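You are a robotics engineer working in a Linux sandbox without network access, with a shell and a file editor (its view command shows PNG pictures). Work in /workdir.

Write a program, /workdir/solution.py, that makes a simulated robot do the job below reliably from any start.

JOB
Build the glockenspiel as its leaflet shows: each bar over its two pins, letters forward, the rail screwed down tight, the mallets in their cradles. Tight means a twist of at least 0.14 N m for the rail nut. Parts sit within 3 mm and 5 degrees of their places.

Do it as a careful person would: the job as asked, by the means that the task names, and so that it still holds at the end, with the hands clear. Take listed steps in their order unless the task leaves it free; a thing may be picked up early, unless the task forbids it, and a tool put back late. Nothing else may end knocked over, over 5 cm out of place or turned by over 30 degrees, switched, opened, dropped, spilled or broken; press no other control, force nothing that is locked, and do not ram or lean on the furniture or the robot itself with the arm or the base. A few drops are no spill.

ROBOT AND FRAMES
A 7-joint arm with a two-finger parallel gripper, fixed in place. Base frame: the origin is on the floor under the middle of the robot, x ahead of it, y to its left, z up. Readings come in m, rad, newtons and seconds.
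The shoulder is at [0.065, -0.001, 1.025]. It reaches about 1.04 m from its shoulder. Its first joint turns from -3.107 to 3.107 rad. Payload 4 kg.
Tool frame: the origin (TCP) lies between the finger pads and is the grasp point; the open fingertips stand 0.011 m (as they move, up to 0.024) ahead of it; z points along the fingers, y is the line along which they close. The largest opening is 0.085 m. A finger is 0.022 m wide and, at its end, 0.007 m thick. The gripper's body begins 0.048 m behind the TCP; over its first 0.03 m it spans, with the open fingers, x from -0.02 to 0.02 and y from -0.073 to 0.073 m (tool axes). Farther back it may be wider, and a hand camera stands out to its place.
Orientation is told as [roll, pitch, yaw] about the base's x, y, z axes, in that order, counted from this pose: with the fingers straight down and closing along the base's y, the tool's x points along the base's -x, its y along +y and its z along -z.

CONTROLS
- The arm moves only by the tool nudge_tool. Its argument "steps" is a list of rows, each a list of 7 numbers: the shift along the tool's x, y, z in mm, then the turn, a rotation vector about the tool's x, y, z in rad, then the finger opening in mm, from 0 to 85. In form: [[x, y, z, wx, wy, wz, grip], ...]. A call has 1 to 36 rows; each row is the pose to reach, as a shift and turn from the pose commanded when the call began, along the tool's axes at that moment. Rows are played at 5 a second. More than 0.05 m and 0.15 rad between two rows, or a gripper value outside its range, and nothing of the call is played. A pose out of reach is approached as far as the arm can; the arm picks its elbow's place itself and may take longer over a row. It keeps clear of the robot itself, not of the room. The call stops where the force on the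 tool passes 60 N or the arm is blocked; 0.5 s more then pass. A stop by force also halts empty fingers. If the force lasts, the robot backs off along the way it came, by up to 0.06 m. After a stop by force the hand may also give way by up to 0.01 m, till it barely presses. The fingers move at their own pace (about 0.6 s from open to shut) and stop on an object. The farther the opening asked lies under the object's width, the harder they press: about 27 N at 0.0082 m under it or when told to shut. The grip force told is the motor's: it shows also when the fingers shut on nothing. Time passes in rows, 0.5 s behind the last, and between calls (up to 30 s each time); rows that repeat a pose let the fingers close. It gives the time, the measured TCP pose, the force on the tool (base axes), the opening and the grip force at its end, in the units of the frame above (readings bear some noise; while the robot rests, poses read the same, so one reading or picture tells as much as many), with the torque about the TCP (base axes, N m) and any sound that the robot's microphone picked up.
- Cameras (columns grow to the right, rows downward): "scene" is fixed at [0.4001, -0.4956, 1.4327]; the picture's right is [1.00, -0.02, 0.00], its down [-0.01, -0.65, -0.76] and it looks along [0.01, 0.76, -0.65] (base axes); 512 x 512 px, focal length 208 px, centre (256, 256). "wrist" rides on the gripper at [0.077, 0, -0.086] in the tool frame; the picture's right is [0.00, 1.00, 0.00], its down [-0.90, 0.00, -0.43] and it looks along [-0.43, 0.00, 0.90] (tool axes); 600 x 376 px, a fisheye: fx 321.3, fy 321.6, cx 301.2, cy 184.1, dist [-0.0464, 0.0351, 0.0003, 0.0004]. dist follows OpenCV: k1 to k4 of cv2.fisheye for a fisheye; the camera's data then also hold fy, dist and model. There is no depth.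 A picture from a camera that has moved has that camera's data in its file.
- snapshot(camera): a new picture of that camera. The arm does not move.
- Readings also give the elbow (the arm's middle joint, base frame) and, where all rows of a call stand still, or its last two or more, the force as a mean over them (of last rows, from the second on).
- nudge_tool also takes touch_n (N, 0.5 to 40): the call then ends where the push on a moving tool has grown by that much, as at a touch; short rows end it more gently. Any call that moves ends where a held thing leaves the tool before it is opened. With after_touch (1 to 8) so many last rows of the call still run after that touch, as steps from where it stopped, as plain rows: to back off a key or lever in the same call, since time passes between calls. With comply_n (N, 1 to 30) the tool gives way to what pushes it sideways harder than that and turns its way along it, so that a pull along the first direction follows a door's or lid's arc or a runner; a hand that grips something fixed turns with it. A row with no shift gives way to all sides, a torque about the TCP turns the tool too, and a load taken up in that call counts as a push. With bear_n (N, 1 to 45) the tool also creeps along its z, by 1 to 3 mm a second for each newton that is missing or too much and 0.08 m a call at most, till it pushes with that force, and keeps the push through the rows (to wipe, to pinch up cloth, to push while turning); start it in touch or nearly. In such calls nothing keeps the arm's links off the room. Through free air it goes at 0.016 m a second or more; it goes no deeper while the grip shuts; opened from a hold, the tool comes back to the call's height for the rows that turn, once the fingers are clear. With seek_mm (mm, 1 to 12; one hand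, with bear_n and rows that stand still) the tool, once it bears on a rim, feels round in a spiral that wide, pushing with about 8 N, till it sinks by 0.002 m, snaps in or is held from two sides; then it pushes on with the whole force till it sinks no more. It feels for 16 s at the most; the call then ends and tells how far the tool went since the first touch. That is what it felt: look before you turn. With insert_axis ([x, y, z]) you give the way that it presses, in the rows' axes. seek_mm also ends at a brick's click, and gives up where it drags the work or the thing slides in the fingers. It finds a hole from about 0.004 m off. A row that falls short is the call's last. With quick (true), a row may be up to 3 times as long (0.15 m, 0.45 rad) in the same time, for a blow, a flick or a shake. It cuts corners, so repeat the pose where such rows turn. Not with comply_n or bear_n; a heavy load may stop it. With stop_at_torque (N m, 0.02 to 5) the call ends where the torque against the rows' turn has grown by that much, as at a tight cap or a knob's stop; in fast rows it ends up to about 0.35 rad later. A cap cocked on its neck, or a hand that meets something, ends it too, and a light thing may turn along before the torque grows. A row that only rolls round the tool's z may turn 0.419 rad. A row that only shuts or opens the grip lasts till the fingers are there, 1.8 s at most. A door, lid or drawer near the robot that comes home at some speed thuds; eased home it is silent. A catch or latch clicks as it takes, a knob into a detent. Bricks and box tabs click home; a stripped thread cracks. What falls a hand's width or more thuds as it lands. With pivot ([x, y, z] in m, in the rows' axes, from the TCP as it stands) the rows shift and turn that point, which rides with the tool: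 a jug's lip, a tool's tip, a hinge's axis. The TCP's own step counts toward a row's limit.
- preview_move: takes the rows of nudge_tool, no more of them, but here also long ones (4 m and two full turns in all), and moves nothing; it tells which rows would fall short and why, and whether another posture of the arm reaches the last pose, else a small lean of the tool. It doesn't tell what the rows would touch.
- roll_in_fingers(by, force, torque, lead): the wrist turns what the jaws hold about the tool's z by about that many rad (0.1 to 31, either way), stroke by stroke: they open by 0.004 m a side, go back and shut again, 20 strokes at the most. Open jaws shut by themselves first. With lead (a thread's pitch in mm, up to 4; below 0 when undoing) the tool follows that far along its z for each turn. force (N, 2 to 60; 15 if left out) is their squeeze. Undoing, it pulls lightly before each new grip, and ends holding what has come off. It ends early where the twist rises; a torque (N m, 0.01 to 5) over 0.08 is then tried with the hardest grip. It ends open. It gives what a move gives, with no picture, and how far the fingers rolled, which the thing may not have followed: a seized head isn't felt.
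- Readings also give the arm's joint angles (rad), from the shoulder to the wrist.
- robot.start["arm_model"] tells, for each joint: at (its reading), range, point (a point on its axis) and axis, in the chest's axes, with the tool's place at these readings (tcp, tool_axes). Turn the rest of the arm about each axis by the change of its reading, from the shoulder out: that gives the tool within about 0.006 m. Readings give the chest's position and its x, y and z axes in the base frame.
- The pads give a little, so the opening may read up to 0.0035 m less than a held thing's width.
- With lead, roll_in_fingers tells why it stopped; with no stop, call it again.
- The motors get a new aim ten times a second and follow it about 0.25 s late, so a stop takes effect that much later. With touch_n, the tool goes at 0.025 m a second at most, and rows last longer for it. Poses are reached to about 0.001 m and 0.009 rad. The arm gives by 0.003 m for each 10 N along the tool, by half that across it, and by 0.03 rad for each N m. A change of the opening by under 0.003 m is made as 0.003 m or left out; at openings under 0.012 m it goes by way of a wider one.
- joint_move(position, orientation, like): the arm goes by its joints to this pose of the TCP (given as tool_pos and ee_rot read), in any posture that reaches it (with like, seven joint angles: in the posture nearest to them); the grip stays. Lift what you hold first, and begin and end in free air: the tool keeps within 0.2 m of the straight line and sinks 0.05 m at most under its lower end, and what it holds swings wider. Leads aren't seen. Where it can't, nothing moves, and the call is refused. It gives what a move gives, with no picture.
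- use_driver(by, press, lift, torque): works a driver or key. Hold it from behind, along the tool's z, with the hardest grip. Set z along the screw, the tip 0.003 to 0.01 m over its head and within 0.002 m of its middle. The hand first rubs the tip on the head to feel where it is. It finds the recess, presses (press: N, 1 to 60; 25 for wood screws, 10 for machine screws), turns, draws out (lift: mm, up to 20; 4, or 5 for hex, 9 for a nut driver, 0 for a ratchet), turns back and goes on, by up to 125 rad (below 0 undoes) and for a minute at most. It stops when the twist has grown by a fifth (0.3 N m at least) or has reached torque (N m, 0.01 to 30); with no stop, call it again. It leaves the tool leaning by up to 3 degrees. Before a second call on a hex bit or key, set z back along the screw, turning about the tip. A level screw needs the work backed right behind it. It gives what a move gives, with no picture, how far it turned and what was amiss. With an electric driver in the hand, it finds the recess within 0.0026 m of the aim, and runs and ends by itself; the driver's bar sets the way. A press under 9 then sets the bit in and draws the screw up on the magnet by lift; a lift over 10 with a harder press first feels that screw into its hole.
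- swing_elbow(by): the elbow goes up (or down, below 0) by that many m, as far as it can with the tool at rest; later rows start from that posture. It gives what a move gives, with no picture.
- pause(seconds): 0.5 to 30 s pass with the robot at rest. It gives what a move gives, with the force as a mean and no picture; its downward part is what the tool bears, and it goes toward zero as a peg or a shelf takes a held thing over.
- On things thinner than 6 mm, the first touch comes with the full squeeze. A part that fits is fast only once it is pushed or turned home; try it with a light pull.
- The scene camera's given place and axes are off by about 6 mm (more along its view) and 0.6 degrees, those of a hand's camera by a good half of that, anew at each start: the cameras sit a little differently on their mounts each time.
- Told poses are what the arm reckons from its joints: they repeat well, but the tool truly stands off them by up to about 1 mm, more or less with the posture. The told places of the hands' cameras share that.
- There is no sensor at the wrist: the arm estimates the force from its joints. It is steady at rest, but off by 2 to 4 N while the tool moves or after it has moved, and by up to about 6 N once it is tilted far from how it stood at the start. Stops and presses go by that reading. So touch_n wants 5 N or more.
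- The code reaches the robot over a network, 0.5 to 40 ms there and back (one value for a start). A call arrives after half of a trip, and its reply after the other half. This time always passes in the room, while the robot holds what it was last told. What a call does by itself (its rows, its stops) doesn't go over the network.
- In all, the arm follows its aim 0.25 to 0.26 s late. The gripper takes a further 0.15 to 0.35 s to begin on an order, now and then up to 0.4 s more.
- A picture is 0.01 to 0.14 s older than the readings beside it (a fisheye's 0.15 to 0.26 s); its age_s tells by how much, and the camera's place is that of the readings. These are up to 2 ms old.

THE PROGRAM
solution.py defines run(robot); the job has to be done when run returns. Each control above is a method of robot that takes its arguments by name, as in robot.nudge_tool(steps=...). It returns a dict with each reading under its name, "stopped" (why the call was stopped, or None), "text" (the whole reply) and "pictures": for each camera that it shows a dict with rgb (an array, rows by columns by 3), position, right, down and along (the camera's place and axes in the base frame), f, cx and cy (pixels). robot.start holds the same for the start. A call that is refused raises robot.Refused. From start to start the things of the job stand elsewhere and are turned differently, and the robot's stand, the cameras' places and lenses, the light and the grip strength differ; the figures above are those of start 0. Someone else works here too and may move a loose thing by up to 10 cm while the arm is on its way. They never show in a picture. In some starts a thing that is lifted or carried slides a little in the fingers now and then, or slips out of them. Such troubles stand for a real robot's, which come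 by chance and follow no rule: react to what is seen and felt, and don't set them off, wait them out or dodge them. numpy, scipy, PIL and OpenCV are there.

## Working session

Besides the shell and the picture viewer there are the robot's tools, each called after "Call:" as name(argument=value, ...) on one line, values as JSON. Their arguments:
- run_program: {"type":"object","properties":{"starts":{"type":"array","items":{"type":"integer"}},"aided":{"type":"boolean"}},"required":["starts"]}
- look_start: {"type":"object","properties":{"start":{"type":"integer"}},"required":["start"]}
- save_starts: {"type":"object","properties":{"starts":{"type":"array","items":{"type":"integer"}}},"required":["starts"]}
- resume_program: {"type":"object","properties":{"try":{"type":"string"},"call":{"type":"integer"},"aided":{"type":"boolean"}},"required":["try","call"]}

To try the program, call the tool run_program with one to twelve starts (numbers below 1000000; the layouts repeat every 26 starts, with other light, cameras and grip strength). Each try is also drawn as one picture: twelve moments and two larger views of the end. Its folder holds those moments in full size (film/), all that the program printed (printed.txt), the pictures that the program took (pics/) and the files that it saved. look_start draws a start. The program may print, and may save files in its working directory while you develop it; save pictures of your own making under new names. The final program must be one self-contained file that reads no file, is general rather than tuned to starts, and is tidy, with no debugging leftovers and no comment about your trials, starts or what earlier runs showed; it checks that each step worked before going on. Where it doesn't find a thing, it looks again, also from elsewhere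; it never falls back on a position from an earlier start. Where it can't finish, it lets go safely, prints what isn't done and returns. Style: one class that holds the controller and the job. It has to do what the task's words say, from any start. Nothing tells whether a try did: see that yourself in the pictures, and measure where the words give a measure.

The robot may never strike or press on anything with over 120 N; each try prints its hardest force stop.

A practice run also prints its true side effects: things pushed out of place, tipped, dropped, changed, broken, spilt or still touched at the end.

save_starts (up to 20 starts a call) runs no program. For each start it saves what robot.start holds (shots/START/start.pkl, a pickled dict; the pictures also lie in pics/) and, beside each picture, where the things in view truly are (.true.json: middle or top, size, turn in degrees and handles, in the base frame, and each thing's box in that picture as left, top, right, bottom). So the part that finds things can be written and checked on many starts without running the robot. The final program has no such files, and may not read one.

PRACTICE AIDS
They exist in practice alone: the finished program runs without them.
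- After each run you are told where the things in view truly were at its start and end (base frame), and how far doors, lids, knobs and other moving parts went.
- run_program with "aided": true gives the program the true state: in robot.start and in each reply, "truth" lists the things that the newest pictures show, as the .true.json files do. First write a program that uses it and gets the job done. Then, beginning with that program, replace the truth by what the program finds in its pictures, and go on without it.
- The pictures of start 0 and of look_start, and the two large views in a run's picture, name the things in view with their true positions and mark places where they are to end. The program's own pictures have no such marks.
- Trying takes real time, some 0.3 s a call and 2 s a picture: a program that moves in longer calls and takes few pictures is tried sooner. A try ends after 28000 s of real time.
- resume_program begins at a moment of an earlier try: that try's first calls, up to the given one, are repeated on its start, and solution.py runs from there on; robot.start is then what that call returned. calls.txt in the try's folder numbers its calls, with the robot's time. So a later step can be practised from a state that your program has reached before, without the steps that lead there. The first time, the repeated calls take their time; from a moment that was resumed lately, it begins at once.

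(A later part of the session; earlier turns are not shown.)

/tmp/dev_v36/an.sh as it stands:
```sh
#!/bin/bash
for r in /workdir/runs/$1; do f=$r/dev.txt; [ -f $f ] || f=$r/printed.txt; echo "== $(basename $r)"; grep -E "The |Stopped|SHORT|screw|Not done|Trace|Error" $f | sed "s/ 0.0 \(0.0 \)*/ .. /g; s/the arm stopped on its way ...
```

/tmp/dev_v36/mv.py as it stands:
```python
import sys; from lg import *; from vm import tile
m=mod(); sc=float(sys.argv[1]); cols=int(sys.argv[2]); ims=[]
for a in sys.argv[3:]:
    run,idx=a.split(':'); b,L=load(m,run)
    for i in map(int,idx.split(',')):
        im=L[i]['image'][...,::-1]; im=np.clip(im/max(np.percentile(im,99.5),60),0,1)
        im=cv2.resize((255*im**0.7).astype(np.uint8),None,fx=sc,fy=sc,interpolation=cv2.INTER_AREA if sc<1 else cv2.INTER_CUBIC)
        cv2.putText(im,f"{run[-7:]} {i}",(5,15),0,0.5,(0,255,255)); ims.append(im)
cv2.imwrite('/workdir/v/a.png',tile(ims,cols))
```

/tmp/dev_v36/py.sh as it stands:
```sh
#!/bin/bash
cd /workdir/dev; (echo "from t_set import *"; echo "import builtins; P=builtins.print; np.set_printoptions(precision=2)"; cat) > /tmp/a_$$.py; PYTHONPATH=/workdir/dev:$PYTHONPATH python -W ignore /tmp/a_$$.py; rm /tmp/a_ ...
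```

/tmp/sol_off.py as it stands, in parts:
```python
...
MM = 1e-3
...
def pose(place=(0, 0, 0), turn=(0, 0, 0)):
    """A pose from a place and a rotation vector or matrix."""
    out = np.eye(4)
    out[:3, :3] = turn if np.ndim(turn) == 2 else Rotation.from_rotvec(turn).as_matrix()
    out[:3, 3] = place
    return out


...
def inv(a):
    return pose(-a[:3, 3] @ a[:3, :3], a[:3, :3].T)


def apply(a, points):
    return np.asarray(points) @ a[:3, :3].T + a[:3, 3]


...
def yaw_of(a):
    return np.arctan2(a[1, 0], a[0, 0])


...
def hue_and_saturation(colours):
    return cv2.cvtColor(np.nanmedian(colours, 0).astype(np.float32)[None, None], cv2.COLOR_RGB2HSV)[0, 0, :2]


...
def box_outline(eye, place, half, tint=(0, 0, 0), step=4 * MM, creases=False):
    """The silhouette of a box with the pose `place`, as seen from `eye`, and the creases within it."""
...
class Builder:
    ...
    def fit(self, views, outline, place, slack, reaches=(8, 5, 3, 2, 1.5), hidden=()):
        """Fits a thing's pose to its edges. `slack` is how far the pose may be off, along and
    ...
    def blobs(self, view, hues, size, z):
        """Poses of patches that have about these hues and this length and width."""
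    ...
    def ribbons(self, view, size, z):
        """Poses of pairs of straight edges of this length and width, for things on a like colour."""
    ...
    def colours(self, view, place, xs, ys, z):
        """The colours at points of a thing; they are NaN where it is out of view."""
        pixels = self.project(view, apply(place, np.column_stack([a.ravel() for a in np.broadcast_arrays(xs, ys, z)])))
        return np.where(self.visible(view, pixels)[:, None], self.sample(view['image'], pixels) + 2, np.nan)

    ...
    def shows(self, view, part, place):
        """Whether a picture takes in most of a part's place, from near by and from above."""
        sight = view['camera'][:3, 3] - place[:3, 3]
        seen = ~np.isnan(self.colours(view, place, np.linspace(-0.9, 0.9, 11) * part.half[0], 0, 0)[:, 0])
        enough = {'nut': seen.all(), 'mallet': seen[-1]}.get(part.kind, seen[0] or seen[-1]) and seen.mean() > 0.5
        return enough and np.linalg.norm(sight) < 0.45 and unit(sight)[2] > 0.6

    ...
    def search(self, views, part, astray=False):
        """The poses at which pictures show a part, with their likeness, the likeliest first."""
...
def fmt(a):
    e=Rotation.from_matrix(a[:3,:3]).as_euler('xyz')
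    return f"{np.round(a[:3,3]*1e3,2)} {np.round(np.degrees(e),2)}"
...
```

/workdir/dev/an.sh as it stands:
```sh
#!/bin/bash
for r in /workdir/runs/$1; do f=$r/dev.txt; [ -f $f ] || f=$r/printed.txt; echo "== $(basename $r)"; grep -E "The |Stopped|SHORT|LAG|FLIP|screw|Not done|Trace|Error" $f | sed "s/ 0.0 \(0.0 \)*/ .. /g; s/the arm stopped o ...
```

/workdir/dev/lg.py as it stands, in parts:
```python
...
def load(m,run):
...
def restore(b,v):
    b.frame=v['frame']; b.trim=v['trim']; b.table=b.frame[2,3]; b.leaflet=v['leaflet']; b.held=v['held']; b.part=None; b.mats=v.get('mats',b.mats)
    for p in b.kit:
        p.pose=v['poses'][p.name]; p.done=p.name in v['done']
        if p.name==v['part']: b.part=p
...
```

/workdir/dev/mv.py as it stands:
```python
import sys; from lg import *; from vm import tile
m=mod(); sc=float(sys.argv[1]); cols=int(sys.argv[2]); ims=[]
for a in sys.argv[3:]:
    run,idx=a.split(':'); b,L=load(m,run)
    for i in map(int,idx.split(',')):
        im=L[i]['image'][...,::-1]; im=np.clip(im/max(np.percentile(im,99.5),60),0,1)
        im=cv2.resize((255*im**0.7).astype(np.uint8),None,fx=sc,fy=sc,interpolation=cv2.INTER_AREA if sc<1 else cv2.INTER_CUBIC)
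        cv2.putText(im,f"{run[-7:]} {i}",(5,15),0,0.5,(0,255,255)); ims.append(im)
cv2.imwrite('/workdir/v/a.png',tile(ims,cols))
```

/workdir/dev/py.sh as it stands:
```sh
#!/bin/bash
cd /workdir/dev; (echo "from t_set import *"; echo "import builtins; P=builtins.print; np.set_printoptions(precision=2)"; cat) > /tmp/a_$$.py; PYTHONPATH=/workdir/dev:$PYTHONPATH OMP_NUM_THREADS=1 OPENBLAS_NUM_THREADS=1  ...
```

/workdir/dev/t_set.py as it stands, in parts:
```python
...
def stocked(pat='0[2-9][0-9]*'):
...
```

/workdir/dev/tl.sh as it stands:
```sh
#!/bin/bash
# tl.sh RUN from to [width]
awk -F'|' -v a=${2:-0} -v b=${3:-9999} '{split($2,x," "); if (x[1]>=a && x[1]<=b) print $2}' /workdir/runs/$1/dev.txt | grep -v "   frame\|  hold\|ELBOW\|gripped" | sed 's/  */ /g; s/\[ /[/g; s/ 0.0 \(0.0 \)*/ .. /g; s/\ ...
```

Call:
run_program(starts=[68,69,70,71,72,73], aided=true)

```text
start 68: the program ran to its end; ended at 1745 s after 1071 calls; force stops 0; side effects: none; picture: runs/056_start68/film.png
truly, at the start (base frame, m): glockenspiel frame middle [0.644, 0.369, 0.756], turned -44.0 degrees; tone bar middle [0.39, 0.521, 0.742], turned -46.0 degrees; tone bar middle [0.855, 0.016, 0.742], turned -43.0 degrees; tone bar middle [0.741, 0.123, 0.742], turned -43.0 degrees; tone bar middle [0.318, 0.596, 0.742], turned -46.0 degrees; tone bar middle [0.779, 0.087, 0.742], turned -43.0 degrees; tone bar middle [0.426, 0.483, 0.742], turned -46.0 degrees; tone bar middle [0.817, 0.052, 0.742], turned -43.0 degrees; tone bar middle [0.354, 0.558, 0.742], turned -46.0 degrees; keeper rail middle [0.527, 0.207, 0.729], turned -48.0 degrees; mallet middle [0.504, 0.662, 0.744], turned -46.0 degrees; mallet middle [0.924, 0.198, 0.744], turned -43.0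 degrees; rail nut middle [0.492, 0.558, 0.736], turned -128.0 degrees; rail nut middle [0.558, 0.255, 0.731], turned 65.0 degrees; parts rest middle [0.415, 0.581, 0.738], turned -46.0 degrees
truly, at the end (base frame, m): glockenspiel frame middle [0.642, 0.367, 0.756], turned -45.0 degrees; tone bar middle [0.583, 0.462, 0.759], turned -44.0 degrees; tone bar middle [0.607, 0.442, 0.759], turned -44.0 degrees; tone bar middle [0.63, 0.422, 0.759], turned -44.0 degrees; tone bar middle [0.653, 0.401, 0.759], turned -44.0 degrees; tone bar middle [0.677, 0.381, 0.759], turned -44.0 degrees; tone bar middle [0.7, 0.36, 0.759], turned -44.0 degrees; tone bar middle [0.723, 0.339, 0.759], turned -44.0 degrees; tone bar middle [0.746, 0.318, 0.759], turned -44.0 degrees; keeper rail middle [0.689, 0.415, 0.772], turned 135.0 degrees; mallet middle [0.581, 0.3, 0.751], turned -45.0 degrees; mallet middle [0.6, 0.318, 0.751], turned -45.0 degrees; rail nut middle [0.586, 0.518, 0.782], turned -151.0 degrees; rail nut middle [0.794, 0.313, 0.782], turned 26.0 degrees; parts rest middle [0.415, 0.581, 0.738], turned -46.0 degrees; glockenspiel leaflet middle [0.853, 0.5, 0.858], turned -46.0 degrees
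truly, parts that move: c six piano key turns from 0 (shut) to 3 (open) degrees: -0 at the start, -0 to -0 on the way, -0 at the end
left []

start 69: the program ran to its end; ended at 417 s after 263 calls; force stops 0; side effects: none; picture: runs/056_start69/film.png
truly, at the start (base frame, m): glockenspiel frame middle [0.605, 0.253, 0.756], turned -40.0 degrees; tone bar middle [0.33, 0.364, 0.742], turned -45.0 degrees; tone bar middle [0.812, -0.076, 0.742], turned -49.0 degrees; tone bar middle [0.71, 0.042, 0.742], turned -49.0 degrees; tone bar middle [0.257, 0.438, 0.742], turned -45.0 degrees; tone bar middle [0.744, 0.003, 0.742], turned -49.0 degrees; tone bar middle [0.367, 0.327, 0.742], turned -45.0 degrees; tone bar middle [0.778, -0.037, 0.742], turned -49.0 degrees; tone bar middle [0.294, 0.401, 0.742], turned -45.0 degrees; keeper rail middle [0.505, 0.127, 0.729], turned -44.0 degrees; mallet middle [0.442, 0.508, 0.744], turned -45.0 degrees; mallet middle [0.9, 0.098, 0.744], turned -49.0 degrees; rail nut middle [0.243, 0.492, 0.731], turned 164.0 degrees; rail nut middle [0.485, 0.082, 0.731], turned -136.0 degrees; parts rest middle [0.354, 0.425, 0.738], turned -45.0 degrees; c six piano key middle [0.121, 0.64, 0.794], turned to -0.0 degrees (shut 0.0, open 3.0)
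truly, at the end (base frame, m): glockenspiel frame middle [0.605, 0.253, 0.756], turned -40.0 degrees; tone bar middle [0.538, 0.342, 0.759], turned -40.0 degrees; tone bar middle [0.563, 0.325, 0.759], turned -40.0 degrees; tone bar middle [0.589, 0.307, 0.759], turned -40.0 degrees; tone bar middle [0.547, 0.317, 0.774], turned 148.0 degrees; tone bar middle [0.744, 0.003, 0.742], turned -49.0 degrees; tone bar middle [0.367, 0.327, 0.742], turned -45.0 degrees; tone bar middle [0.778, -0.037, 0.742], turned -49.0 degrees; tone bar middle [0.294, 0.401, 0.742], turned -45.0 degrees; keeper rail middle [0.505, 0.127, 0.729], turned -44.0 degrees; mallet middle [0.442, 0.508, 0.744], turned -45.0 degrees; mallet middle [0.9, 0.098, 0.744], turned -49.0 degrees; rail nut middle [0.243, 0.492, 0.731], turned 164.0 degrees; rail nut middle [0.485, 0.082, 0.731], turned -136.0 degrees; parts rest middle [0.354, 0.425, 0.738], turned -45.0 degrees
truly, parts that move: c six piano key turns from 0 (shut) to 3 (open) degrees: -0 at the start, -0 to -0 on the way, -0 at the end; a sharp five piano key turns from 0 (shut) to 3 (open) degrees: -0 at the start, -0 to -0 on the way, -0 at the end; b five piano key turns from 0 (shut) to 3 (open) degrees: -0 at the start, -0 to -0 on the way, -0 at the end
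left ['green bar', 'teal bar', 'blue bar', 'purple bar', 'pink bar', 'rail', 'left nut', 'right nut', 'rear mallet', 'front mallet']

start 70: the program ran to its end; ended at 1551 s after 923 calls; force stops 0; side effects: none; picture: runs/056_start70/film.png
truly, at the start (base frame, m): glockenspiel frame middle [0.55, 0.362, 0.756], turned -42.0 degrees; tone bar middle [0.311, 0.496, 0.742], turned -45.0 degrees; tone bar middle [0.76, 0.058, 0.742], turned -48.0 degrees; tone bar middle [0.655, 0.173, 0.742], turned -48.0 degrees; tone bar middle [0.237, 0.569, 0.742], turned -45.0 degrees; tone bar middle [0.69, 0.135, 0.742], turned -48.0 degrees; tone bar middle [0.347, 0.459, 0.742], turned -45.0 degrees; tone bar middle [0.725, 0.096, 0.742], turned -48.0 degrees; tone bar middle [0.274, 0.532, 0.742], turned -45.0 degrees; keeper rail middle [0.431, 0.256, 0.729], turned -42.0 degrees; mallet middle [0.422, 0.639, 0.744], turned -45.0 degrees; mallet middle [0.844, 0.234, 0.744], turned -48.0 degrees; rail nut middle [0.434, 0.518, 0.736], turned 57.0 degrees; patch lead middle [0.828, -0.108, 0.728]; parts rest middle [0.752, 0.156, 0.738], turned -48.0 degrees
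truly, at the end (base frame, m): glockenspiel frame middle [0.549, 0.363, 0.756], turned -42.0 degrees; tone bar middle [0.486, 0.455, 0.759], turned -42.0 degrees; tone bar middle [0.51, 0.436, 0.759], turned -42.0 degrees; tone bar middle [0.536, 0.417, 0.759], turned -42.0 degrees; tone bar middle [0.559, 0.397, 0.759], turned -42.0 degrees; tone bar middle [0.583, 0.378, 0.759], turned -42.0 degrees; tone bar middle [0.607, 0.358, 0.759], turned -41.0 degrees; tone bar middle [0.632, 0.339, 0.759], turned -42.0 degrees; tone bar middle [0.655, 0.319, 0.759], turned -42.0 degrees; keeper rail middle [0.594, 0.413, 0.772], turned -42.0 degrees; mallet middle [0.491, 0.293, 0.751], turned -42.0 degrees; mallet middle [0.508, 0.312, 0.751], turned -42.0 degrees; rail nut middle [0.486, 0.511, 0.782], turned 30.0 degrees; rail nut middle [0.703, 0.316, 0.782], turned 128.0 degrees; parts rest middle [0.698, 0.174, 0.746], turned -58.0 degrees; parts rest middle [0.335, 0.557, 0.738], turned -45.0 degrees
truly, parts that move: c six piano key turns from 0 (shut) to 3 (open) degrees: -0 at the start, -0 to -0 on the way, -0 at the end; a sharp five piano key turns from 0 (shut) to 3 (open) degrees: -0 at the start, -0 to -0 on the way, -0 at the end; b five piano key turns from 0 (shut) to 3 (open) degrees: -0 at the start, -0 to -0 on the way, -0 at the end
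left []

start 71: the program ran to its end; ended at 2532 s after 1419 calls; force stops 0; side effects: none; picture: runs/056_start71/film.png
truly, at the start (base frame, m): glockenspiel frame middle [0.559, 0.28, 0.756], turned -45.0 degrees; tone bar middle [0.29, 0.402, 0.742], turned -41.0 degrees; tone bar middle [0.731, -0.059, 0.742], turned -45.0 degrees; tone bar middle [0.62, 0.05, 0.742], turned -45.0 degrees; tone bar middle [0.211, 0.47, 0.742], turned -41.0 degrees; tone bar middle [0.657, 0.014, 0.742], turned -45.0 degrees; tone bar middle [0.329, 0.368, 0.742], turned -41.0 degrees; tone bar middle [0.694, -0.023, 0.742], turned -45.0 degrees; tone bar middle [0.25, 0.436, 0.742], turned -41.0 degrees; keeper rail middle [0.421, 0.079, 0.729], turned 136.0 degrees; mallet middle [0.391, 0.553, 0.744], turned -41.0 degrees; mallet middle [0.805, 0.122, 0.744], turned -45.0 degrees; rail nut middle [0.396, 0.148, 0.731], turned -91.0 degrees; rail nut middle [0.873, 0.211, 0.731], turned -42.0 degrees; parts rest middle [0.309, 0.464, 0.738], turned -41.0 degrees; glockenspiel leaflet middle [0.744, 0.421, 0.858], turned -43.0 degrees
truly, at the end (base frame, m): glockenspiel frame middle [0.559, 0.28, 0.756], turned -45.0 degrees; tone bar middle [0.501, 0.375, 0.759], turned -44.0 degrees; tone bar middle [0.524, 0.354, 0.759], turned -44.0 degrees; tone bar middle [0.547, 0.334, 0.759], turned -45.0 degrees; tone bar middle [0.571, 0.313, 0.759], turned -45.0 degrees; tone bar middle [0.594, 0.293, 0.759], turned -44.0 degrees; tone bar middle [0.617, 0.272, 0.759], turned -44.0 degrees; tone bar middle [0.64, 0.252, 0.759], turned -45.0 degrees; tone bar middle [0.662, 0.231, 0.759], turned -44.0 degrees; keeper rail middle [0.606,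 0.327, 0.772], turned 135.0 degrees; mallet middle [0.383, 0.327, 0.741], turned -17.0 degrees; mallet middle [0.515, 0.23, 0.751], turned -45.0 degrees; rail nut middle [0.503, 0.43, 0.782], turned 113.0 degrees; rail nut middle [0.71, 0.224, 0.782], turned -25.0 degrees; glockenspiel leaflet middle [0.744, 0.422, 0.858], turned -43.0 degrees; parts rest middle [0.718, 0.039, 0.738], turned -44.0 degrees
truly, parts that move: a sharp five piano key turns from 0 (shut) to 3 (open) degrees: -0 at the start, -0 to -0 on the way, -0 at the end; b five piano key turns from 0 (shut) to 3 (open) degrees: -0 at the start, -0 to -0 on the way, -0 at the end; c six piano key turns from 0 (shut) to 3 (open) degrees: -0 at the start, -0 to -0 on the way, -0 at the end; f sharp five piano key turns from 0 (shut) to 3 (open) degrees: -0 at the start, -0 to -0 on the way, -0 at the end; g sharp five piano key turns from 0 (shut) to 3 (open) degrees: -0 at the start, -0 to -0 on the way, -0 at the end; a five piano key turns from 0 (shut) to 3 (open) degrees: -0 at the start, -0 to -0 on the way, -0 at the end
left ['front mallet']

start 72: the program ran to its end; ended at 1909 s after 1147 calls; force stops 0; side effects: none; picture: runs/056_start72/film.png
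truly, at the start (base frame, m): glockenspiel frame middle [0.557, 0.355, 0.756], turned -50.0 degrees; tone bar middle [0.289, 0.479, 0.742], turned -42.0 degrees; tone bar middle [0.774, 0.041, 0.742], turned -46.0 degrees; tone bar middle [0.665, 0.152, 0.742], turned -46.0 degrees; tone bar middle [0.212, 0.549, 0.742], turned -42.0 degrees; tone bar middle [0.701, 0.115, 0.742], turned -46.0 degrees; tone bar middle [0.328, 0.444, 0.742], turned -42.0 degrees; tone bar middle [0.738, 0.078, 0.742], turned -46.0 degrees; tone bar middle [0.251, 0.514, 0.742], turned -42.0 degrees; keeper rail middle [0.422, 0.235, 0.729], turned -45.0 degrees; mallet middle [0.394, 0.627, 0.744], turned -42.0 degrees; mallet middle [0.851, 0.22, 0.744], turned -46.0 degrees; rail nut middle [0.529, 0.67, 0.731], turned -74.0 degrees; rail nut middle [0.627, 0.021, 0.731], turned -51.0 degrees; parts rest middle [0.31, 0.541, 0.738], turned -42.0 degrees
truly, at the end (base frame, m): glockenspiel frame middle [0.557, 0.354, 0.756], turned -50.0 degrees; tone bar middle [0.508, 0.454, 0.759], turned -50.0 degrees; tone bar middle [0.53, 0.432, 0.759], turned -50.0 degrees; tone bar middle [0.551, 0.409, 0.759], turned -50.0 degrees; tone bar middle [0.572, 0.386, 0.759], turned -50.0 degrees; tone bar middle [0.592, 0.364, 0.759], turned -50.0 degrees; tone bar middle [0.613, 0.342, 0.759], turned -50.0 degrees; tone bar middle [0.635, 0.318, 0.759], turned -50.0 degrees; tone bar middle [0.655, 0.294, 0.759], turned -50.0 degrees; keeper rail middle [0.609, 0.396, 0.772], turned -50.0 degrees; mallet middle [0.489, 0.293, 0.751], turned -50.0 degrees; mallet middle [0.509, 0.309, 0.751], turned -51.0 degrees; rail nut middle [0.516, 0.51, 0.782], turned -107.0 degrees; rail nut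 middle [0.702, 0.285, 0.782], turned 50.0 degrees; parts rest middle [0.31, 0.541, 0.738], turned -42.0 degrees; parts rest middle [0.763, 0.139, 0.738], turned -46.0 degrees
truly, parts that move: b five piano key turns from 0 (shut) to 3 (open) degrees: -0 at the start, -0 to -0 on the way, -0 at the end; c six piano key turns from 0 (shut) to 3 (open) degrees: -0 at the start, -0 to -0 on the way, -0 at the end; a sharp five piano key turns from 0 (shut) to 3 (open) degrees: -0 at the start, -0 to -0 on the way, -0 at the end
left []

start 73: the program ran to its end; ended at 2500 s after 961 calls; force stops 0; side effects: none; picture: runs/056_start73/film.png
truly, at the start (base frame, m): glockenspiel frame middle [0.563, 0.285, 0.756], turned -42.0 degrees; tone bar middle [0.306, 0.444, 0.742], turned -44.0 degrees; tone bar middle [0.833, -0.012, 0.742], turned -46.0 degrees; tone bar middle [0.725, 0.099, 0.742], turned -46.0 degrees; tone bar middle [0.232, 0.517, 0.742], turned -44.0 degrees; tone bar middle [0.761, 0.062, 0.742], turned -46.0 degrees; tone bar middle [0.344, 0.408, 0.742], turned -44.0 degrees; tone bar middle [0.797, 0.025, 0.742], turned -46.0 degrees; tone bar middle [0.269, 0.481, 0.742], turned -44.0 degrees; keeper rail middle [0.473, 0.147, 0.729], turned -44.0 degrees; mallet middle [0.416, 0.589, 0.744], turned -44.0 degrees; mallet middle [0.911, 0.167, 0.744], turned -46.0 degrees; rail nut middle [0.436, 0.436, 0.731], turned -13.0 degrees
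truly, at the end (base frame, m): glockenspiel frame middle [0.563, 0.286, 0.756], turned -42.0 degrees; tone bar middle [0.5, 0.378, 0.759], turned -42.0 degrees; tone bar middle [0.525, 0.359, 0.759], turned -42.0 degrees; tone bar middle [0.55, 0.34, 0.759], turned -42.0 degrees; tone bar middle [0.573, 0.32, 0.759], turned -42.0 degrees; tone bar middle [0.597, 0.301, 0.759], turned -42.0 degrees; tone bar middle [0.622, 0.281, 0.759], turned -42.0 degrees; tone bar middle [0.645, 0.261, 0.759], turned -42.0 degrees; tone bar middle [0.669, 0.242, 0.759], turned -43.0 degrees; keeper rail middle [0.551, 0.239, 0.783], turned -77.0 degrees; mallet middle [0.416, 0.589, 0.744], turned -44.0 degrees; mallet middle [0.702, -0.006, 0.745], turned -82.0 degrees; rail nut middle [0.436, 0.436, 0.731], turned -13.0 degrees; rail nut middle [0.757, 0.276, 0.731], turned -168.0 degrees; parts rest middle [0.573, 0.118, 0.765], turned -89.0 degrees
truly, parts that move: c six piano key turns from 0 (shut) to 3 (open) degrees: -0 at the start, -0 to -0 on the way, -0 at the end; a sharp five piano key turns from 0 (shut) to 3 (open) degrees: -0 at the start, -0 to -0 on the way, -0 at the end; b five piano key turns from 0 (shut) to 3 (open) degrees: -0 at the start, -0 to -0 on the way, -0 at the end
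left ['rail', 'left nut', 'right nut', 'rear mallet', 'front mallet']
```

```bash
cd /workdir/dev; ./an.sh '056*' 130 | grep -v "TEST DROP" | head -90
```

```text
== 056_start68
113|24 The red bar: stopped in row 5: the held thing left the tool
380|76 The purple bar: it cannot be seated the way it is held.
410|81 The purple bar: the fingers did not close on it.
591|111 The rail: there was no room for the fingers.
1125|155    screw 1.8 6.9 .. 0.9 0.0S 0.0S
1542|174    screw 1.5 6.7 .. 0.2 0.0S 0.9 0.9
1557|178 The rear mallet: it is not where it was.
1745|211 The glockenspiel is built.
== 056_start69
299|51 The green bar: it is not where it was.
413|92 Stopped: the green bar is not to be seen.
417|92 Not done: green bar, teal bar, blue bar, purple bar, pink bar, rail, left nut, right nut, rear mallet, front mallet.
== 056_start70
481|88 The rail: it is not where it was.
544|96 The rail: stopped in row 7: the held thing left the tool
988|124    screw 2.2 7.4 .. 0.0S 0.0S 0.0S 0.4
1379|146    screw 1.8 6.9 .. 1.5 0.4 0.8
1394|150 The rear mallet: it is not where it was.
1551|180 The glockenspiel is built.
== 056_start71
467|74 The green bar: it is not where it was.
948|150 The left nut: there was no room for the fingers.
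1042|166 The left nut: it slides over the thread this way up.
1440|186    screw 2.2 6.7 .. 0.7 0.7
1610|216 The right nut: it slides over the thread this way up.
1628|221 The right nut: it is not where it was.
2040|241    screw 2.2 7.0 .. 1.7 0.0S 0.0S
2196|264 The front mallet: there was no room for the fingers.
2277|291 The front mallet: it is not where it was.
2360|305 The front mallet: there was no room for the fingers.
2529|363 Stopped: the front mallet is not to be seen.
2532|363 Not done: front mallet.
== 056_start72
122|26 The red bar: it slipped out of the fingers.
194|38 The orange bar: stopped in row 9: the held thing left the tool
616|116 The rail: it is not where it was.
1161|172    screw 2.2 7.0 .. 0.8 0.0S 0.8S
1264|191 The right nut: it slides over the thread this way up.
1296|196 The right nut: stopped in row 23: the held thing left the tool
1732|219    screw 2.2 7.0 .. 0.4 1.6 0.8
1909|251 The glockenspiel is built.
== 056_start73
189|31 The red bar: the fingers did not close on it.
374|63 The green bar: stopped in row 17: the held thing left the tool
626|111 The rail: it is not where it was.
703|122 The rail: the fingers did not close on it.
793|137 The rail: stopped in row 11: the held thing left the tool
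887|148 The rail: stopped in row 7: the held thing left the tool
1126|173 The rail: stopped in row 3: the held thing left the tool
1262|187 The rail: the fingers met something on their way down.
1381|201 The rail: it is not where it was.
1523|218 The rail: the fingers did not close on it.
1734|240 The rail: stopped in row 7: the held thing left the tool
1801|248 The rail: the fingers met something on their way down.
1863|256 The rail: it is not where it was.
2055|283 The rail: the fingers did not close on it.
2126|292 The rail: the fingers met something on their way down.
2192|300 The rail: the fingers did not close on it.
2268|308 The rail: the fingers met something on their way down.
2388|322 The rail: the fingers did not close on it.
2426|327 The rail: it is not where it was.
2494|335 The rail: stopped in row 3: the held thing left the tool
2497|335 Stopped: the rail could not be fitted.
2500|335 Not done: rail, left nut, right nut, rear mallet, front mallet.
```

```bash
cd /workdir/dev; ./tl.sh 056_start73 95 150 140 | head -34; echo; ./tl.sh 056_start70 78 104 140 | head -20; python mv.py 0.6 4 056_start73:110,114,121,122,136,137,148,173 056_start70:87,95,96,99
```

```text
95 sink .. [-0.44 -0.24 5.86] [0.06 -0.08 -0.28] 
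96 sits purple bar 1 [-0.65 -0.68 0.96] [-0.12 -1.56 0 ] 0.99
97 pink bar seen put [-348 -55 17 ] [0. 0. 88] 0.89 tool [-348 -54 71] [179 -0.23 87] 0.038000000000000006
99 sink -0.7 [-0.32 0.39 5.15] [-0.23 -0.03 0.05] 
100 sits pink bar 1 [-0.14 0.14 -0.12] [-0.06 -0.96 -0.15] 0.92
103 sits red bar 3 [-0.72 -0.33 0.06] [-0.28 -0.36 -0.02] 0.86
103 sits orange bar 3 [0.22 -0.37 0 ] [2.21 -0.03 -0.04] 0.92
103 sits yellow bar 3 [0.55 -0.6 0.12] [0.7 -0.27 0.02] 0.88
103 sits green bar 3 [0.18 0.03 0.29] [0.47 -0.36 0.15] 0.93
103 sits teal bar 3 [0.4 -0.55 0.12] [-0.01 -0.48 0.16] 0.79
103 sits blue bar 3 [0.68 -0.56 0.23] [-0.64 -0.4 -0.01] 0.89
103 sits purple bar 3 [-0.76 -0.73 0.22] [-0.58 -0.45 0.12] 0.84
103 sits pink bar 3 [0.56 -0.35 -0.49] [-1.35 -0.14 -0.07] 0.92
104 rail seen put [27 -162 4. ] [0 0. 178] 0.88 tool [105 -164 58] [179 -0.11 -1.19] 0.031000000000000003
104 The rail: TEST DROP.
107 rail examined [239 -50 23] [13 2.98 177] [0.11 0.52 0.51] EDGE
110 rail examined [384 -62 6.25] [14 -0.09 176] [0.34 0.33 0.33 0.72 0.64] EDGE
111 rail seen roll_over [389 -61 5.88] [14 -0.03 176] 0.42 tool [441 -59 62] [162 -33 6.2 ] 0.021
111 The rail: it is not where it was.
115 rail examined [388 -9.22 6.58] [-8.36 0.04 176] [0.09 0.41 0.41] EDGE
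121 rail examined [260 -4.7 7.45] [9.88 -0.27 176] [0.5 0.78 0.79] EDGE
122 rail seen roll_over [263 -4.9 7.45] [9.88 -0.24 176] 0.6 tool [183 4.13 63] [-169 -0.52 176] 0.021
122 The rail: the fingers did not close on it.
126 rail examined [262 -4.41 6.09] [6.05 -0.22 176] [0.84] EDGE
127 rail seen roll_over [264 -4.9 6.13] [6.05 -0.23 176] 0.61 tool [184 2.73 62] [-174 -0.11 176] 0.021
127 The rail: the fingers did not close on it.
131 rail examined [261 -4.32 5.87] [6.46 0.2 176] [0.8] EDGE
132 rail seen roll_over [261 -4.33 5.87] [6.46 0.2 176] 0.61 tool [198 1.66 61] [-173 0.23 176] 0.021
132 The rail: the fingers did not close on it.
136 rail examined [261 -4.44 6.77] [6.35 -0.06 176] [0.84] EDGE
137 rail seen roll_over [260 -3.92 6.72] [6.35 -0.06 176] 1.0 tool [335 -5.45 65] [173 -25 -0.27] 0.021
137 The rail: stopped in row 11: the held thing left the tool; the commanded pose is now the measured one.
141 rail examined [130 -100 26] [24 -11 152] [0.19 0.45 0.35] EDGE
147 rail examined [122 -99 38] [1.22 -11 152] [0.6 0.38 0.36 0.6 0.11] EDGE

80 sits red bar 3 [-0.02 -0.04 -0.03] [-0.37 -0.23 -0.06] 0.93
80 sits orange bar 3 [-0.67 0.45 -0.15] [1.88 0.15 0.35] 0.91
80 sits yellow bar 3 [0.6 -0.23 0.39] [0.32 -0.22 0.32] 0.89
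80 sits green bar 3 [0.81 -0.04 0.6 ] [0.16 -0.39 0.03] 0.89
80 sits teal bar 3 [0.56 0.01 0.48] [-0.16 -0.34 -0.05] 0.85
80 sits blue bar 3 [0.33 0.45 0.59] [-0.58 -0.62 0.48] 0.82
80 sits purple bar 3 [0.32 0.25 0.39] [-0.16 -0.59 0.49] 0.88
80 sits pink bar 3 [-0.18 -0.38 -0.5 ] [-1.3 -0.22 0.07] 0.94
81 rail seen put [-17 -158 4. ] [0 0. -179] 1.0 tool [-95 -158 57] [-179 -0.17 -179] 0.031000000000000003
81 The rail: TEST DROP.
84 rail examined [199 -33 27] [20 -6.12 170] [0.14 0.47 0.47 0.5 0.36] EDGE
87 rail examined [342 -110 8.57] [28 0.24 174] [0.23 0.42 0.41 0.59 0.46] EDGE
88 rail seen roll_over [338 -108 7.55] [28 1.23 172] 0.42 tool [399 -102 63] [146 -29 12] 0.013000000000000001
88 The rail: it is not where it was.
92 rail examined [332 -55 17] [-3.58 4.45 174] [0.1 0.58 0.24] EDGE
95 rail examined [217 -96 9.17] [17 -1.04 174] [0.08 0.12 0.31 0.6 ] EDGE
96 rail seen roll_over [219 -96 8.95] [17 -1.07 174] 0.61 tool [294 -96 64] [161 -15 -0.53] 0.013000000000000001
96 The rail: stopped in row 7: the held thing left the tool; the commanded pose is now the measured one.
100 rail examined [153 -46 4.91] [-16 9.64 159] [0. 0.39 0.39 0.44 0.78] EDGE
```

View /workdir/v/a.png

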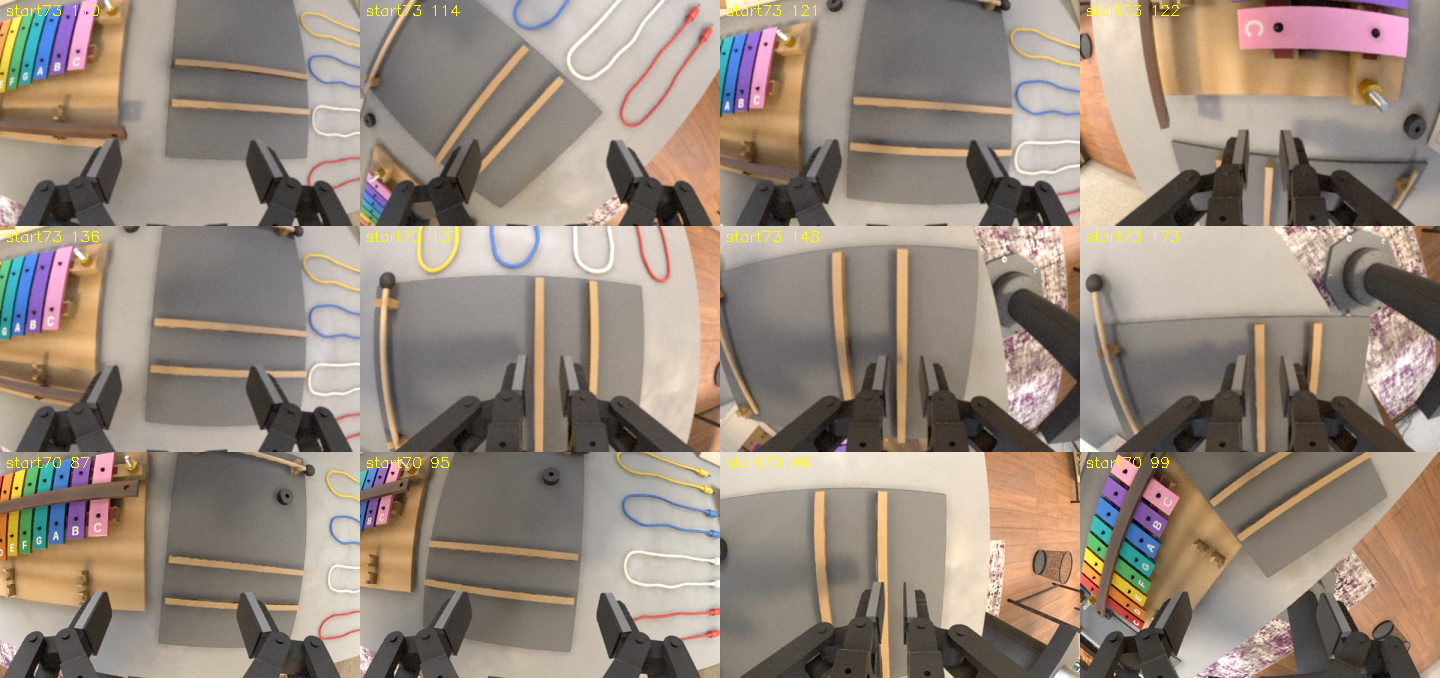

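```bash
cd /workdir/dev; python mv.py 0.8 3 056_start73:105,106,107 056_start70:82,83,84; ./py.sh <<'E'
for run,i in (('056_start73',105),('056_start70',82)):
    b,L=load(m,run); V=L[i:i+3]; restore(b,V[0]); p=b.kit[8]
    P('guess',m.fmt(inv(b.frame)@p.pose),[ (apply(inv(b.frame),t['centre'])*1e3,t['yaw']-np.degrees(yaw_of(b.frame)),np.array(t['size'])*1e3) for t in V[0]['truth'] if 'keeper' in t['name']])
    for form in p.forms:
        vars(p).update(form)
        for v in V:
            P(len(b.blobs(v,p.hues,(p.length,p.width),b.table+0.026)),[np.r_[(inv(b.frame)@g)[:2,3]*1e3,np.degrees(yaw_of(inv(b.frame)@g))].round().tolist() for g in b.ribbons(v,(p.length,p.width),b.table+0.026)[::3][:5]])
        P([(round(a,2),m.fmt(inv(b.frame)@x)) for a,x in b.search(V,p,True)[:4]])
E
```

```text
guess [ 7.27  4.54 69.38] [  0.     0.   179.64] [(array([ 20.22, -88.31,  34.98]), np.float64(0.6210759901033143), array([316.,  18.,   8.]))]
0 [[259.0, 159.0, 177.0], [314.0, 155.0, 176.0], [283.0, 157.0, 176.0], [233.0, 160.0, 179.0], [222.0, 155.0, -178.0]]
0 [[-205.0, 134.0, 179.0], [-196.0, 130.0, 174.0], [-234.0, 135.0, -180.0], [-237.0, -71.0, 178.0], [-199.0, 275.0, 140.0]]
0 [[-369.0, 135.0, 178.0], [-378.0, 132.0, -180.0], [-372.0, -72.0, 178.0], [-382.0, -27.0, 179.0], [394.0, 156.0, 179.0]]
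[]
0 [[32.0, -93.0, -180.0], [248.0, 150.0, 173.0], [208.0, 155.0, 174.0], [95.0, -94.0, 179.0], [178.0, 164.0, 179.0]]
0 [[23.0, -94.0, -180.0], [76.0, -94.0, 179.0], [-242.0, 280.0, 165.0], [-254.0, 278.0, 168.0], [-268.0, -69.0, 170.0]]
0 [[-382.0, -77.0, 179.0], [380.0, -57.0, 177.0], [-382.0, -29.0, 179.0], [-375.0, 122.0, 179.0], [-386.0, -73.0, 177.0]]
[(np.float64(0.52), '[239.81 -50.14  23.33] [ 13.73   2.99 177.52]'), (np.float64(0.52), '[242.66 -50.77  22.27] [ 14.15   4.35 178.06]'), (np.float64(0.31), '[155.9  161.1   31.21] [-16.02  13.81 170.77]'), (np.float64(0.3), '[154.51 157.83  34.85] [-24.54   8.48 172.51]')]
guess [ 0.23 66.55 81.5 ] [  0.     0.   179.94] [(array([-1.92, 39.38, 40.65]), np.float64(-0.7677775666603068), array([316.,  18.,   8.]))]
0 [[-9.0, 33.0, 180.0], [205.0, 321.0, 42.0], [268.0, 254.0, 179.0], [69.0, 33.0, -179.0], [102.0, 32.0, -179.0]]
3 [[-7.0, 33.0, 180.0], [-314.0, -22.0, 175.0], [-70.0, 36.0, 177.0], [-329.0, -17.0, 173.0], [-293.0, -26.0, 179.0]]
0 [[13.0, 38.0, 180.0], [357.0, -101.0, 174.0], [344.0, -52.0, 174.0], [364.0, -107.0, 172.0], [370.0, -99.0, 176.0]]
[(np.float64(0.47), '[-1.41 39.21 41.23] [  0.29  -0.1  179.28]'), (np.float64(0.47), '[-1.4  39.21 41.22] [  0.29  -0.1  179.28]'), (np.float64(0.47), '[-1.41 39.21 41.22] [  0.31  -0.1  179.28]'), (np.float64(0.47), '[-1.44 39.31 41.43] [ -0.43  -0.08 179.28]')]
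0 [[277.0, -45.0, 175.0], [295.0, -39.0, 180.0], [233.0, -41.0, 172.0], [60.0, 181.0, 179.0], [321.0, -38.0, -178.0]]
0 [[-313.0, -20.0, 173.0], [-333.0, -17.0, 172.0], [-295.0, -27.0, 179.0], [-333.0, -12.0, 172.0], [-271.0, -28.0, 180.0]]
0 [[348.0, -56.0, 174.0], [365.0, -104.0, 175.0], [374.0, -56.0, 175.0], [366.0, -108.0, 173.0], [371.0, -59.0, 173.0]]
[(np.float64(0.55), '[193.48 -24.2   48.75] [ 28.03  -2.77 173.06]'), (np.float64(0.52), '[-13.74 186.07  20.62] [-16.19  -3.19 179.97]'), (np.float64(0.52), '[200.71 -29.28  35.06] [ 21.31  -3.14 172.8 ]'), (np.float64(0.47), '[ -6.87 183.64  21.72] [-23.73  -1.92 179.29]')]
```

View /workdir/v/a.png

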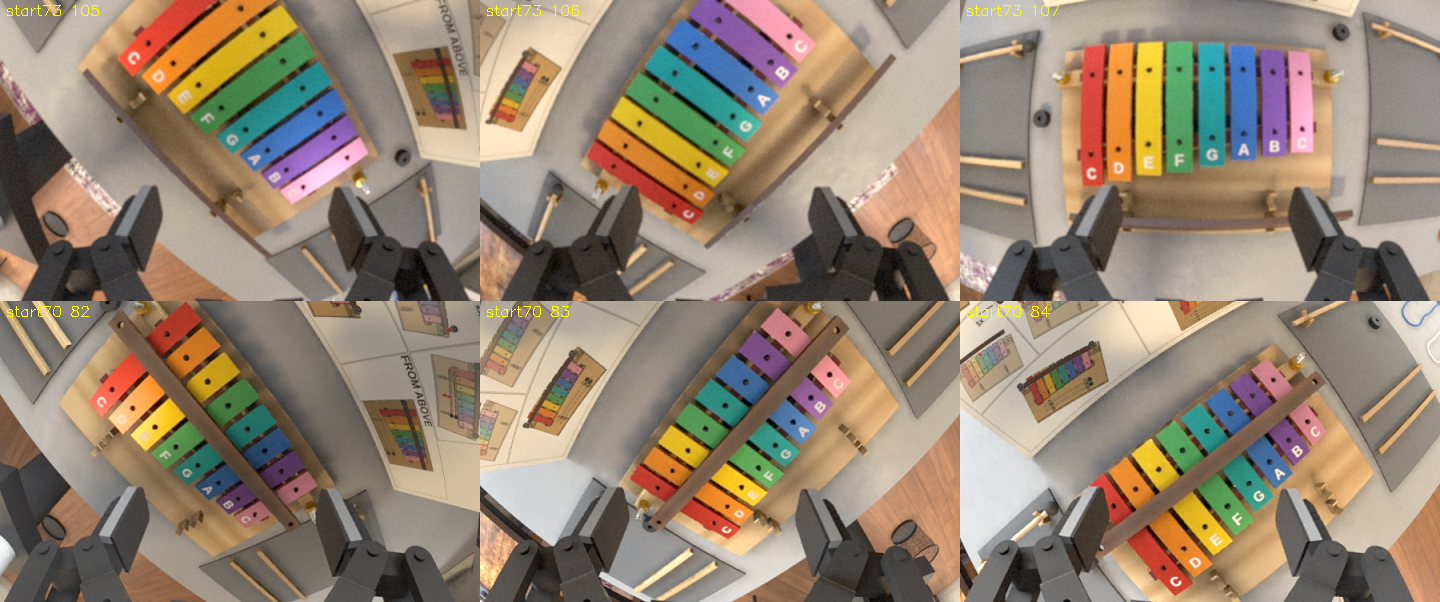

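```bash
cd /workdir/dev; cat t_exam.txt; ./py.sh <<'E'
R=[];S=[]
def stats(b,v,pl,length,width):
    run=np.linspace(-0.4,0.4,15)[:,None]*length
    face=b.colours(v,pl,run,np.array([-0.25,0.25])*width,0)
    if np.isnan(face).mean()>0.5: return
    sides=[np.nanmedian(b.colours(v,pl,run,s*(width/2+0.012),0),0) for s in (-1,1)]
    f=np.nanmedian(face,0)
    return (f.mean()/np.nanmax([s.mean() for s in sides]),f[0]/np.nanmax([s[0] for s in sides]),*hue_and_saturation(face))
for run,b,L in stocked('0[45]*'):
    i0=[i for i,v in enumerate(L) if v['tags'][0] in('approach','fetch')][0]; p=b.kit[8]
    for v in L[7:i0]:
        if p.pose is not None and b.shows(v,p,p.pose): R.append(stats(b,v,p.pose,p.length,p.width))
    for i,v in enumerate(L):
        if 'survey' in v['tags'] and all(q in v['done'] for q in [x.name for x in b.kit[:8]]):
            for mat in b.mats:
                for y in (-0.0865,-0.0335):
                    pl=mat@pose((0,y,0.012)); pl=b.fit([v],lambda e:box_outline(e,pose(),np.array([0.1,0.004,0.004])),pl,(3,5,1,0,0,30))[0]
                    S.append(stats(b,v,pl,0.2,0.008))
for run,i,xyz,roll in (('056_start70',82,(-1.4,39.2,41),0),('056_start73',105,(20,-88.3,35),1.2)):
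    b,L=load(m,run); restore(b,L[i]); P(run,[np.array(stats(b,v,b.frame@pose(np.array(xyz)*MM),0.316,0.018 if not roll else 0.008)) for v in L[i:i+3]])
for n,X in (('rail',R),('slat',S)):
    X=np.array([x for x in X if x]); P(n,len(X)); P(np.nanpercentile(X,[0,2,10,50,90,98,100],axis=0).T)
E
```

```text
import re
OUT=[]; m.print=lambda *a:OUT.append(a)
for run in [os.path.basename(r) for r in sorted(glob.glob('/workdir/runs/'+os.environ['R'])) if os.path.exists(r+'/log.pkl')]:
    try: b,L=load(m,run)
    except Exception: continue
    for l in open(f'/workdir/runs/{run}/dev.txt'):
        if 'examined' not in l: continue
        i=int(l.split('|')[1].split()[0]); name=l.split('|')[1].split(' ',1)[1].split(' examined')[0]
        x=np.array(re.findall(r'-?\d+\.?\d*',l.split('examined')[1]),float)
        V=[v for v in L[max(0,i-2):i+1] if 'examine' in v['tags'][:4]]
        if not V: continue
        restore(b,V[-1]); p=[q for q in b.kit if q.name==name][0]; g=p.pose
        if g is None: continue
        found=[b.settle(V,p,g)]
        if found[0][0]<0.75: found+=[b.settle(V,p,pl) for _,pl in b.search(V,p,astray=True)[:2]]
        mark,pl=max(found,key=lambda e:e[0]); q=(inv(b.frame)@pl)[:3,3]*1e3
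        T=[np.array(t['centre']) for v in V for t in v['truth'] or [] if 'centre' in t and p.kind in t['name']]
        e=lambda q:min([np.linalg.norm(t-apply(b.frame,q/1e3)) for t in T],default=9)*1e3
        if np.linalg.norm(q-x[:3])>2 and max(mark,x[6:].max())>0.5 or (mark<0.6)!=(x[6:].max()<0.6): P(run,i,name,'new',q,round(mark,2),f'e{e(q):.0f}','old',x[:3],x[6:].max(),f'e{e(x[:3]):.0f}')
056_start70 [array([ 0.9 ,  1.28, 24.9 ,  0.53], dtype=float32), array([ 0.79,  0.85, 24.83,  0.51], dtype=float32), array([ 0.84,  0.96, 23.51,  0.46], dtype=float32)]
056_start73 [array([ 0.47,  0.55, 19.61,  0.41], dtype=float32), array([ 0.47,  0.52, 13.88,  0.33], dtype=float32), array([ 0.6 ,  0.68, 21.05,  0.35], dtype=float32)]
rail 94
[[ 0.41  0.42  0.44  0.49  0.55  0.62  0.66]
 [ 0.55  0.56  0.58  0.62  0.67  0.72  0.73]
 [14.73 18.   20.   21.93 23.67 24.5  24.68]
 [ 0.26  0.32  0.42  0.5   0.56  0.58  0.59]]
slat 111
[[  0.89   0.91   0.99   1.59   1.83   1.92   1.95]
 [  0.91   0.96   1.     2.01   2.31   2.41   2.47]
 [  8.31  23.47  29.44  31.16  35.17 204.38 352.26]
 [  0.01   0.01   0.06   0.5    0.57   0.59   0.6 ]]
```

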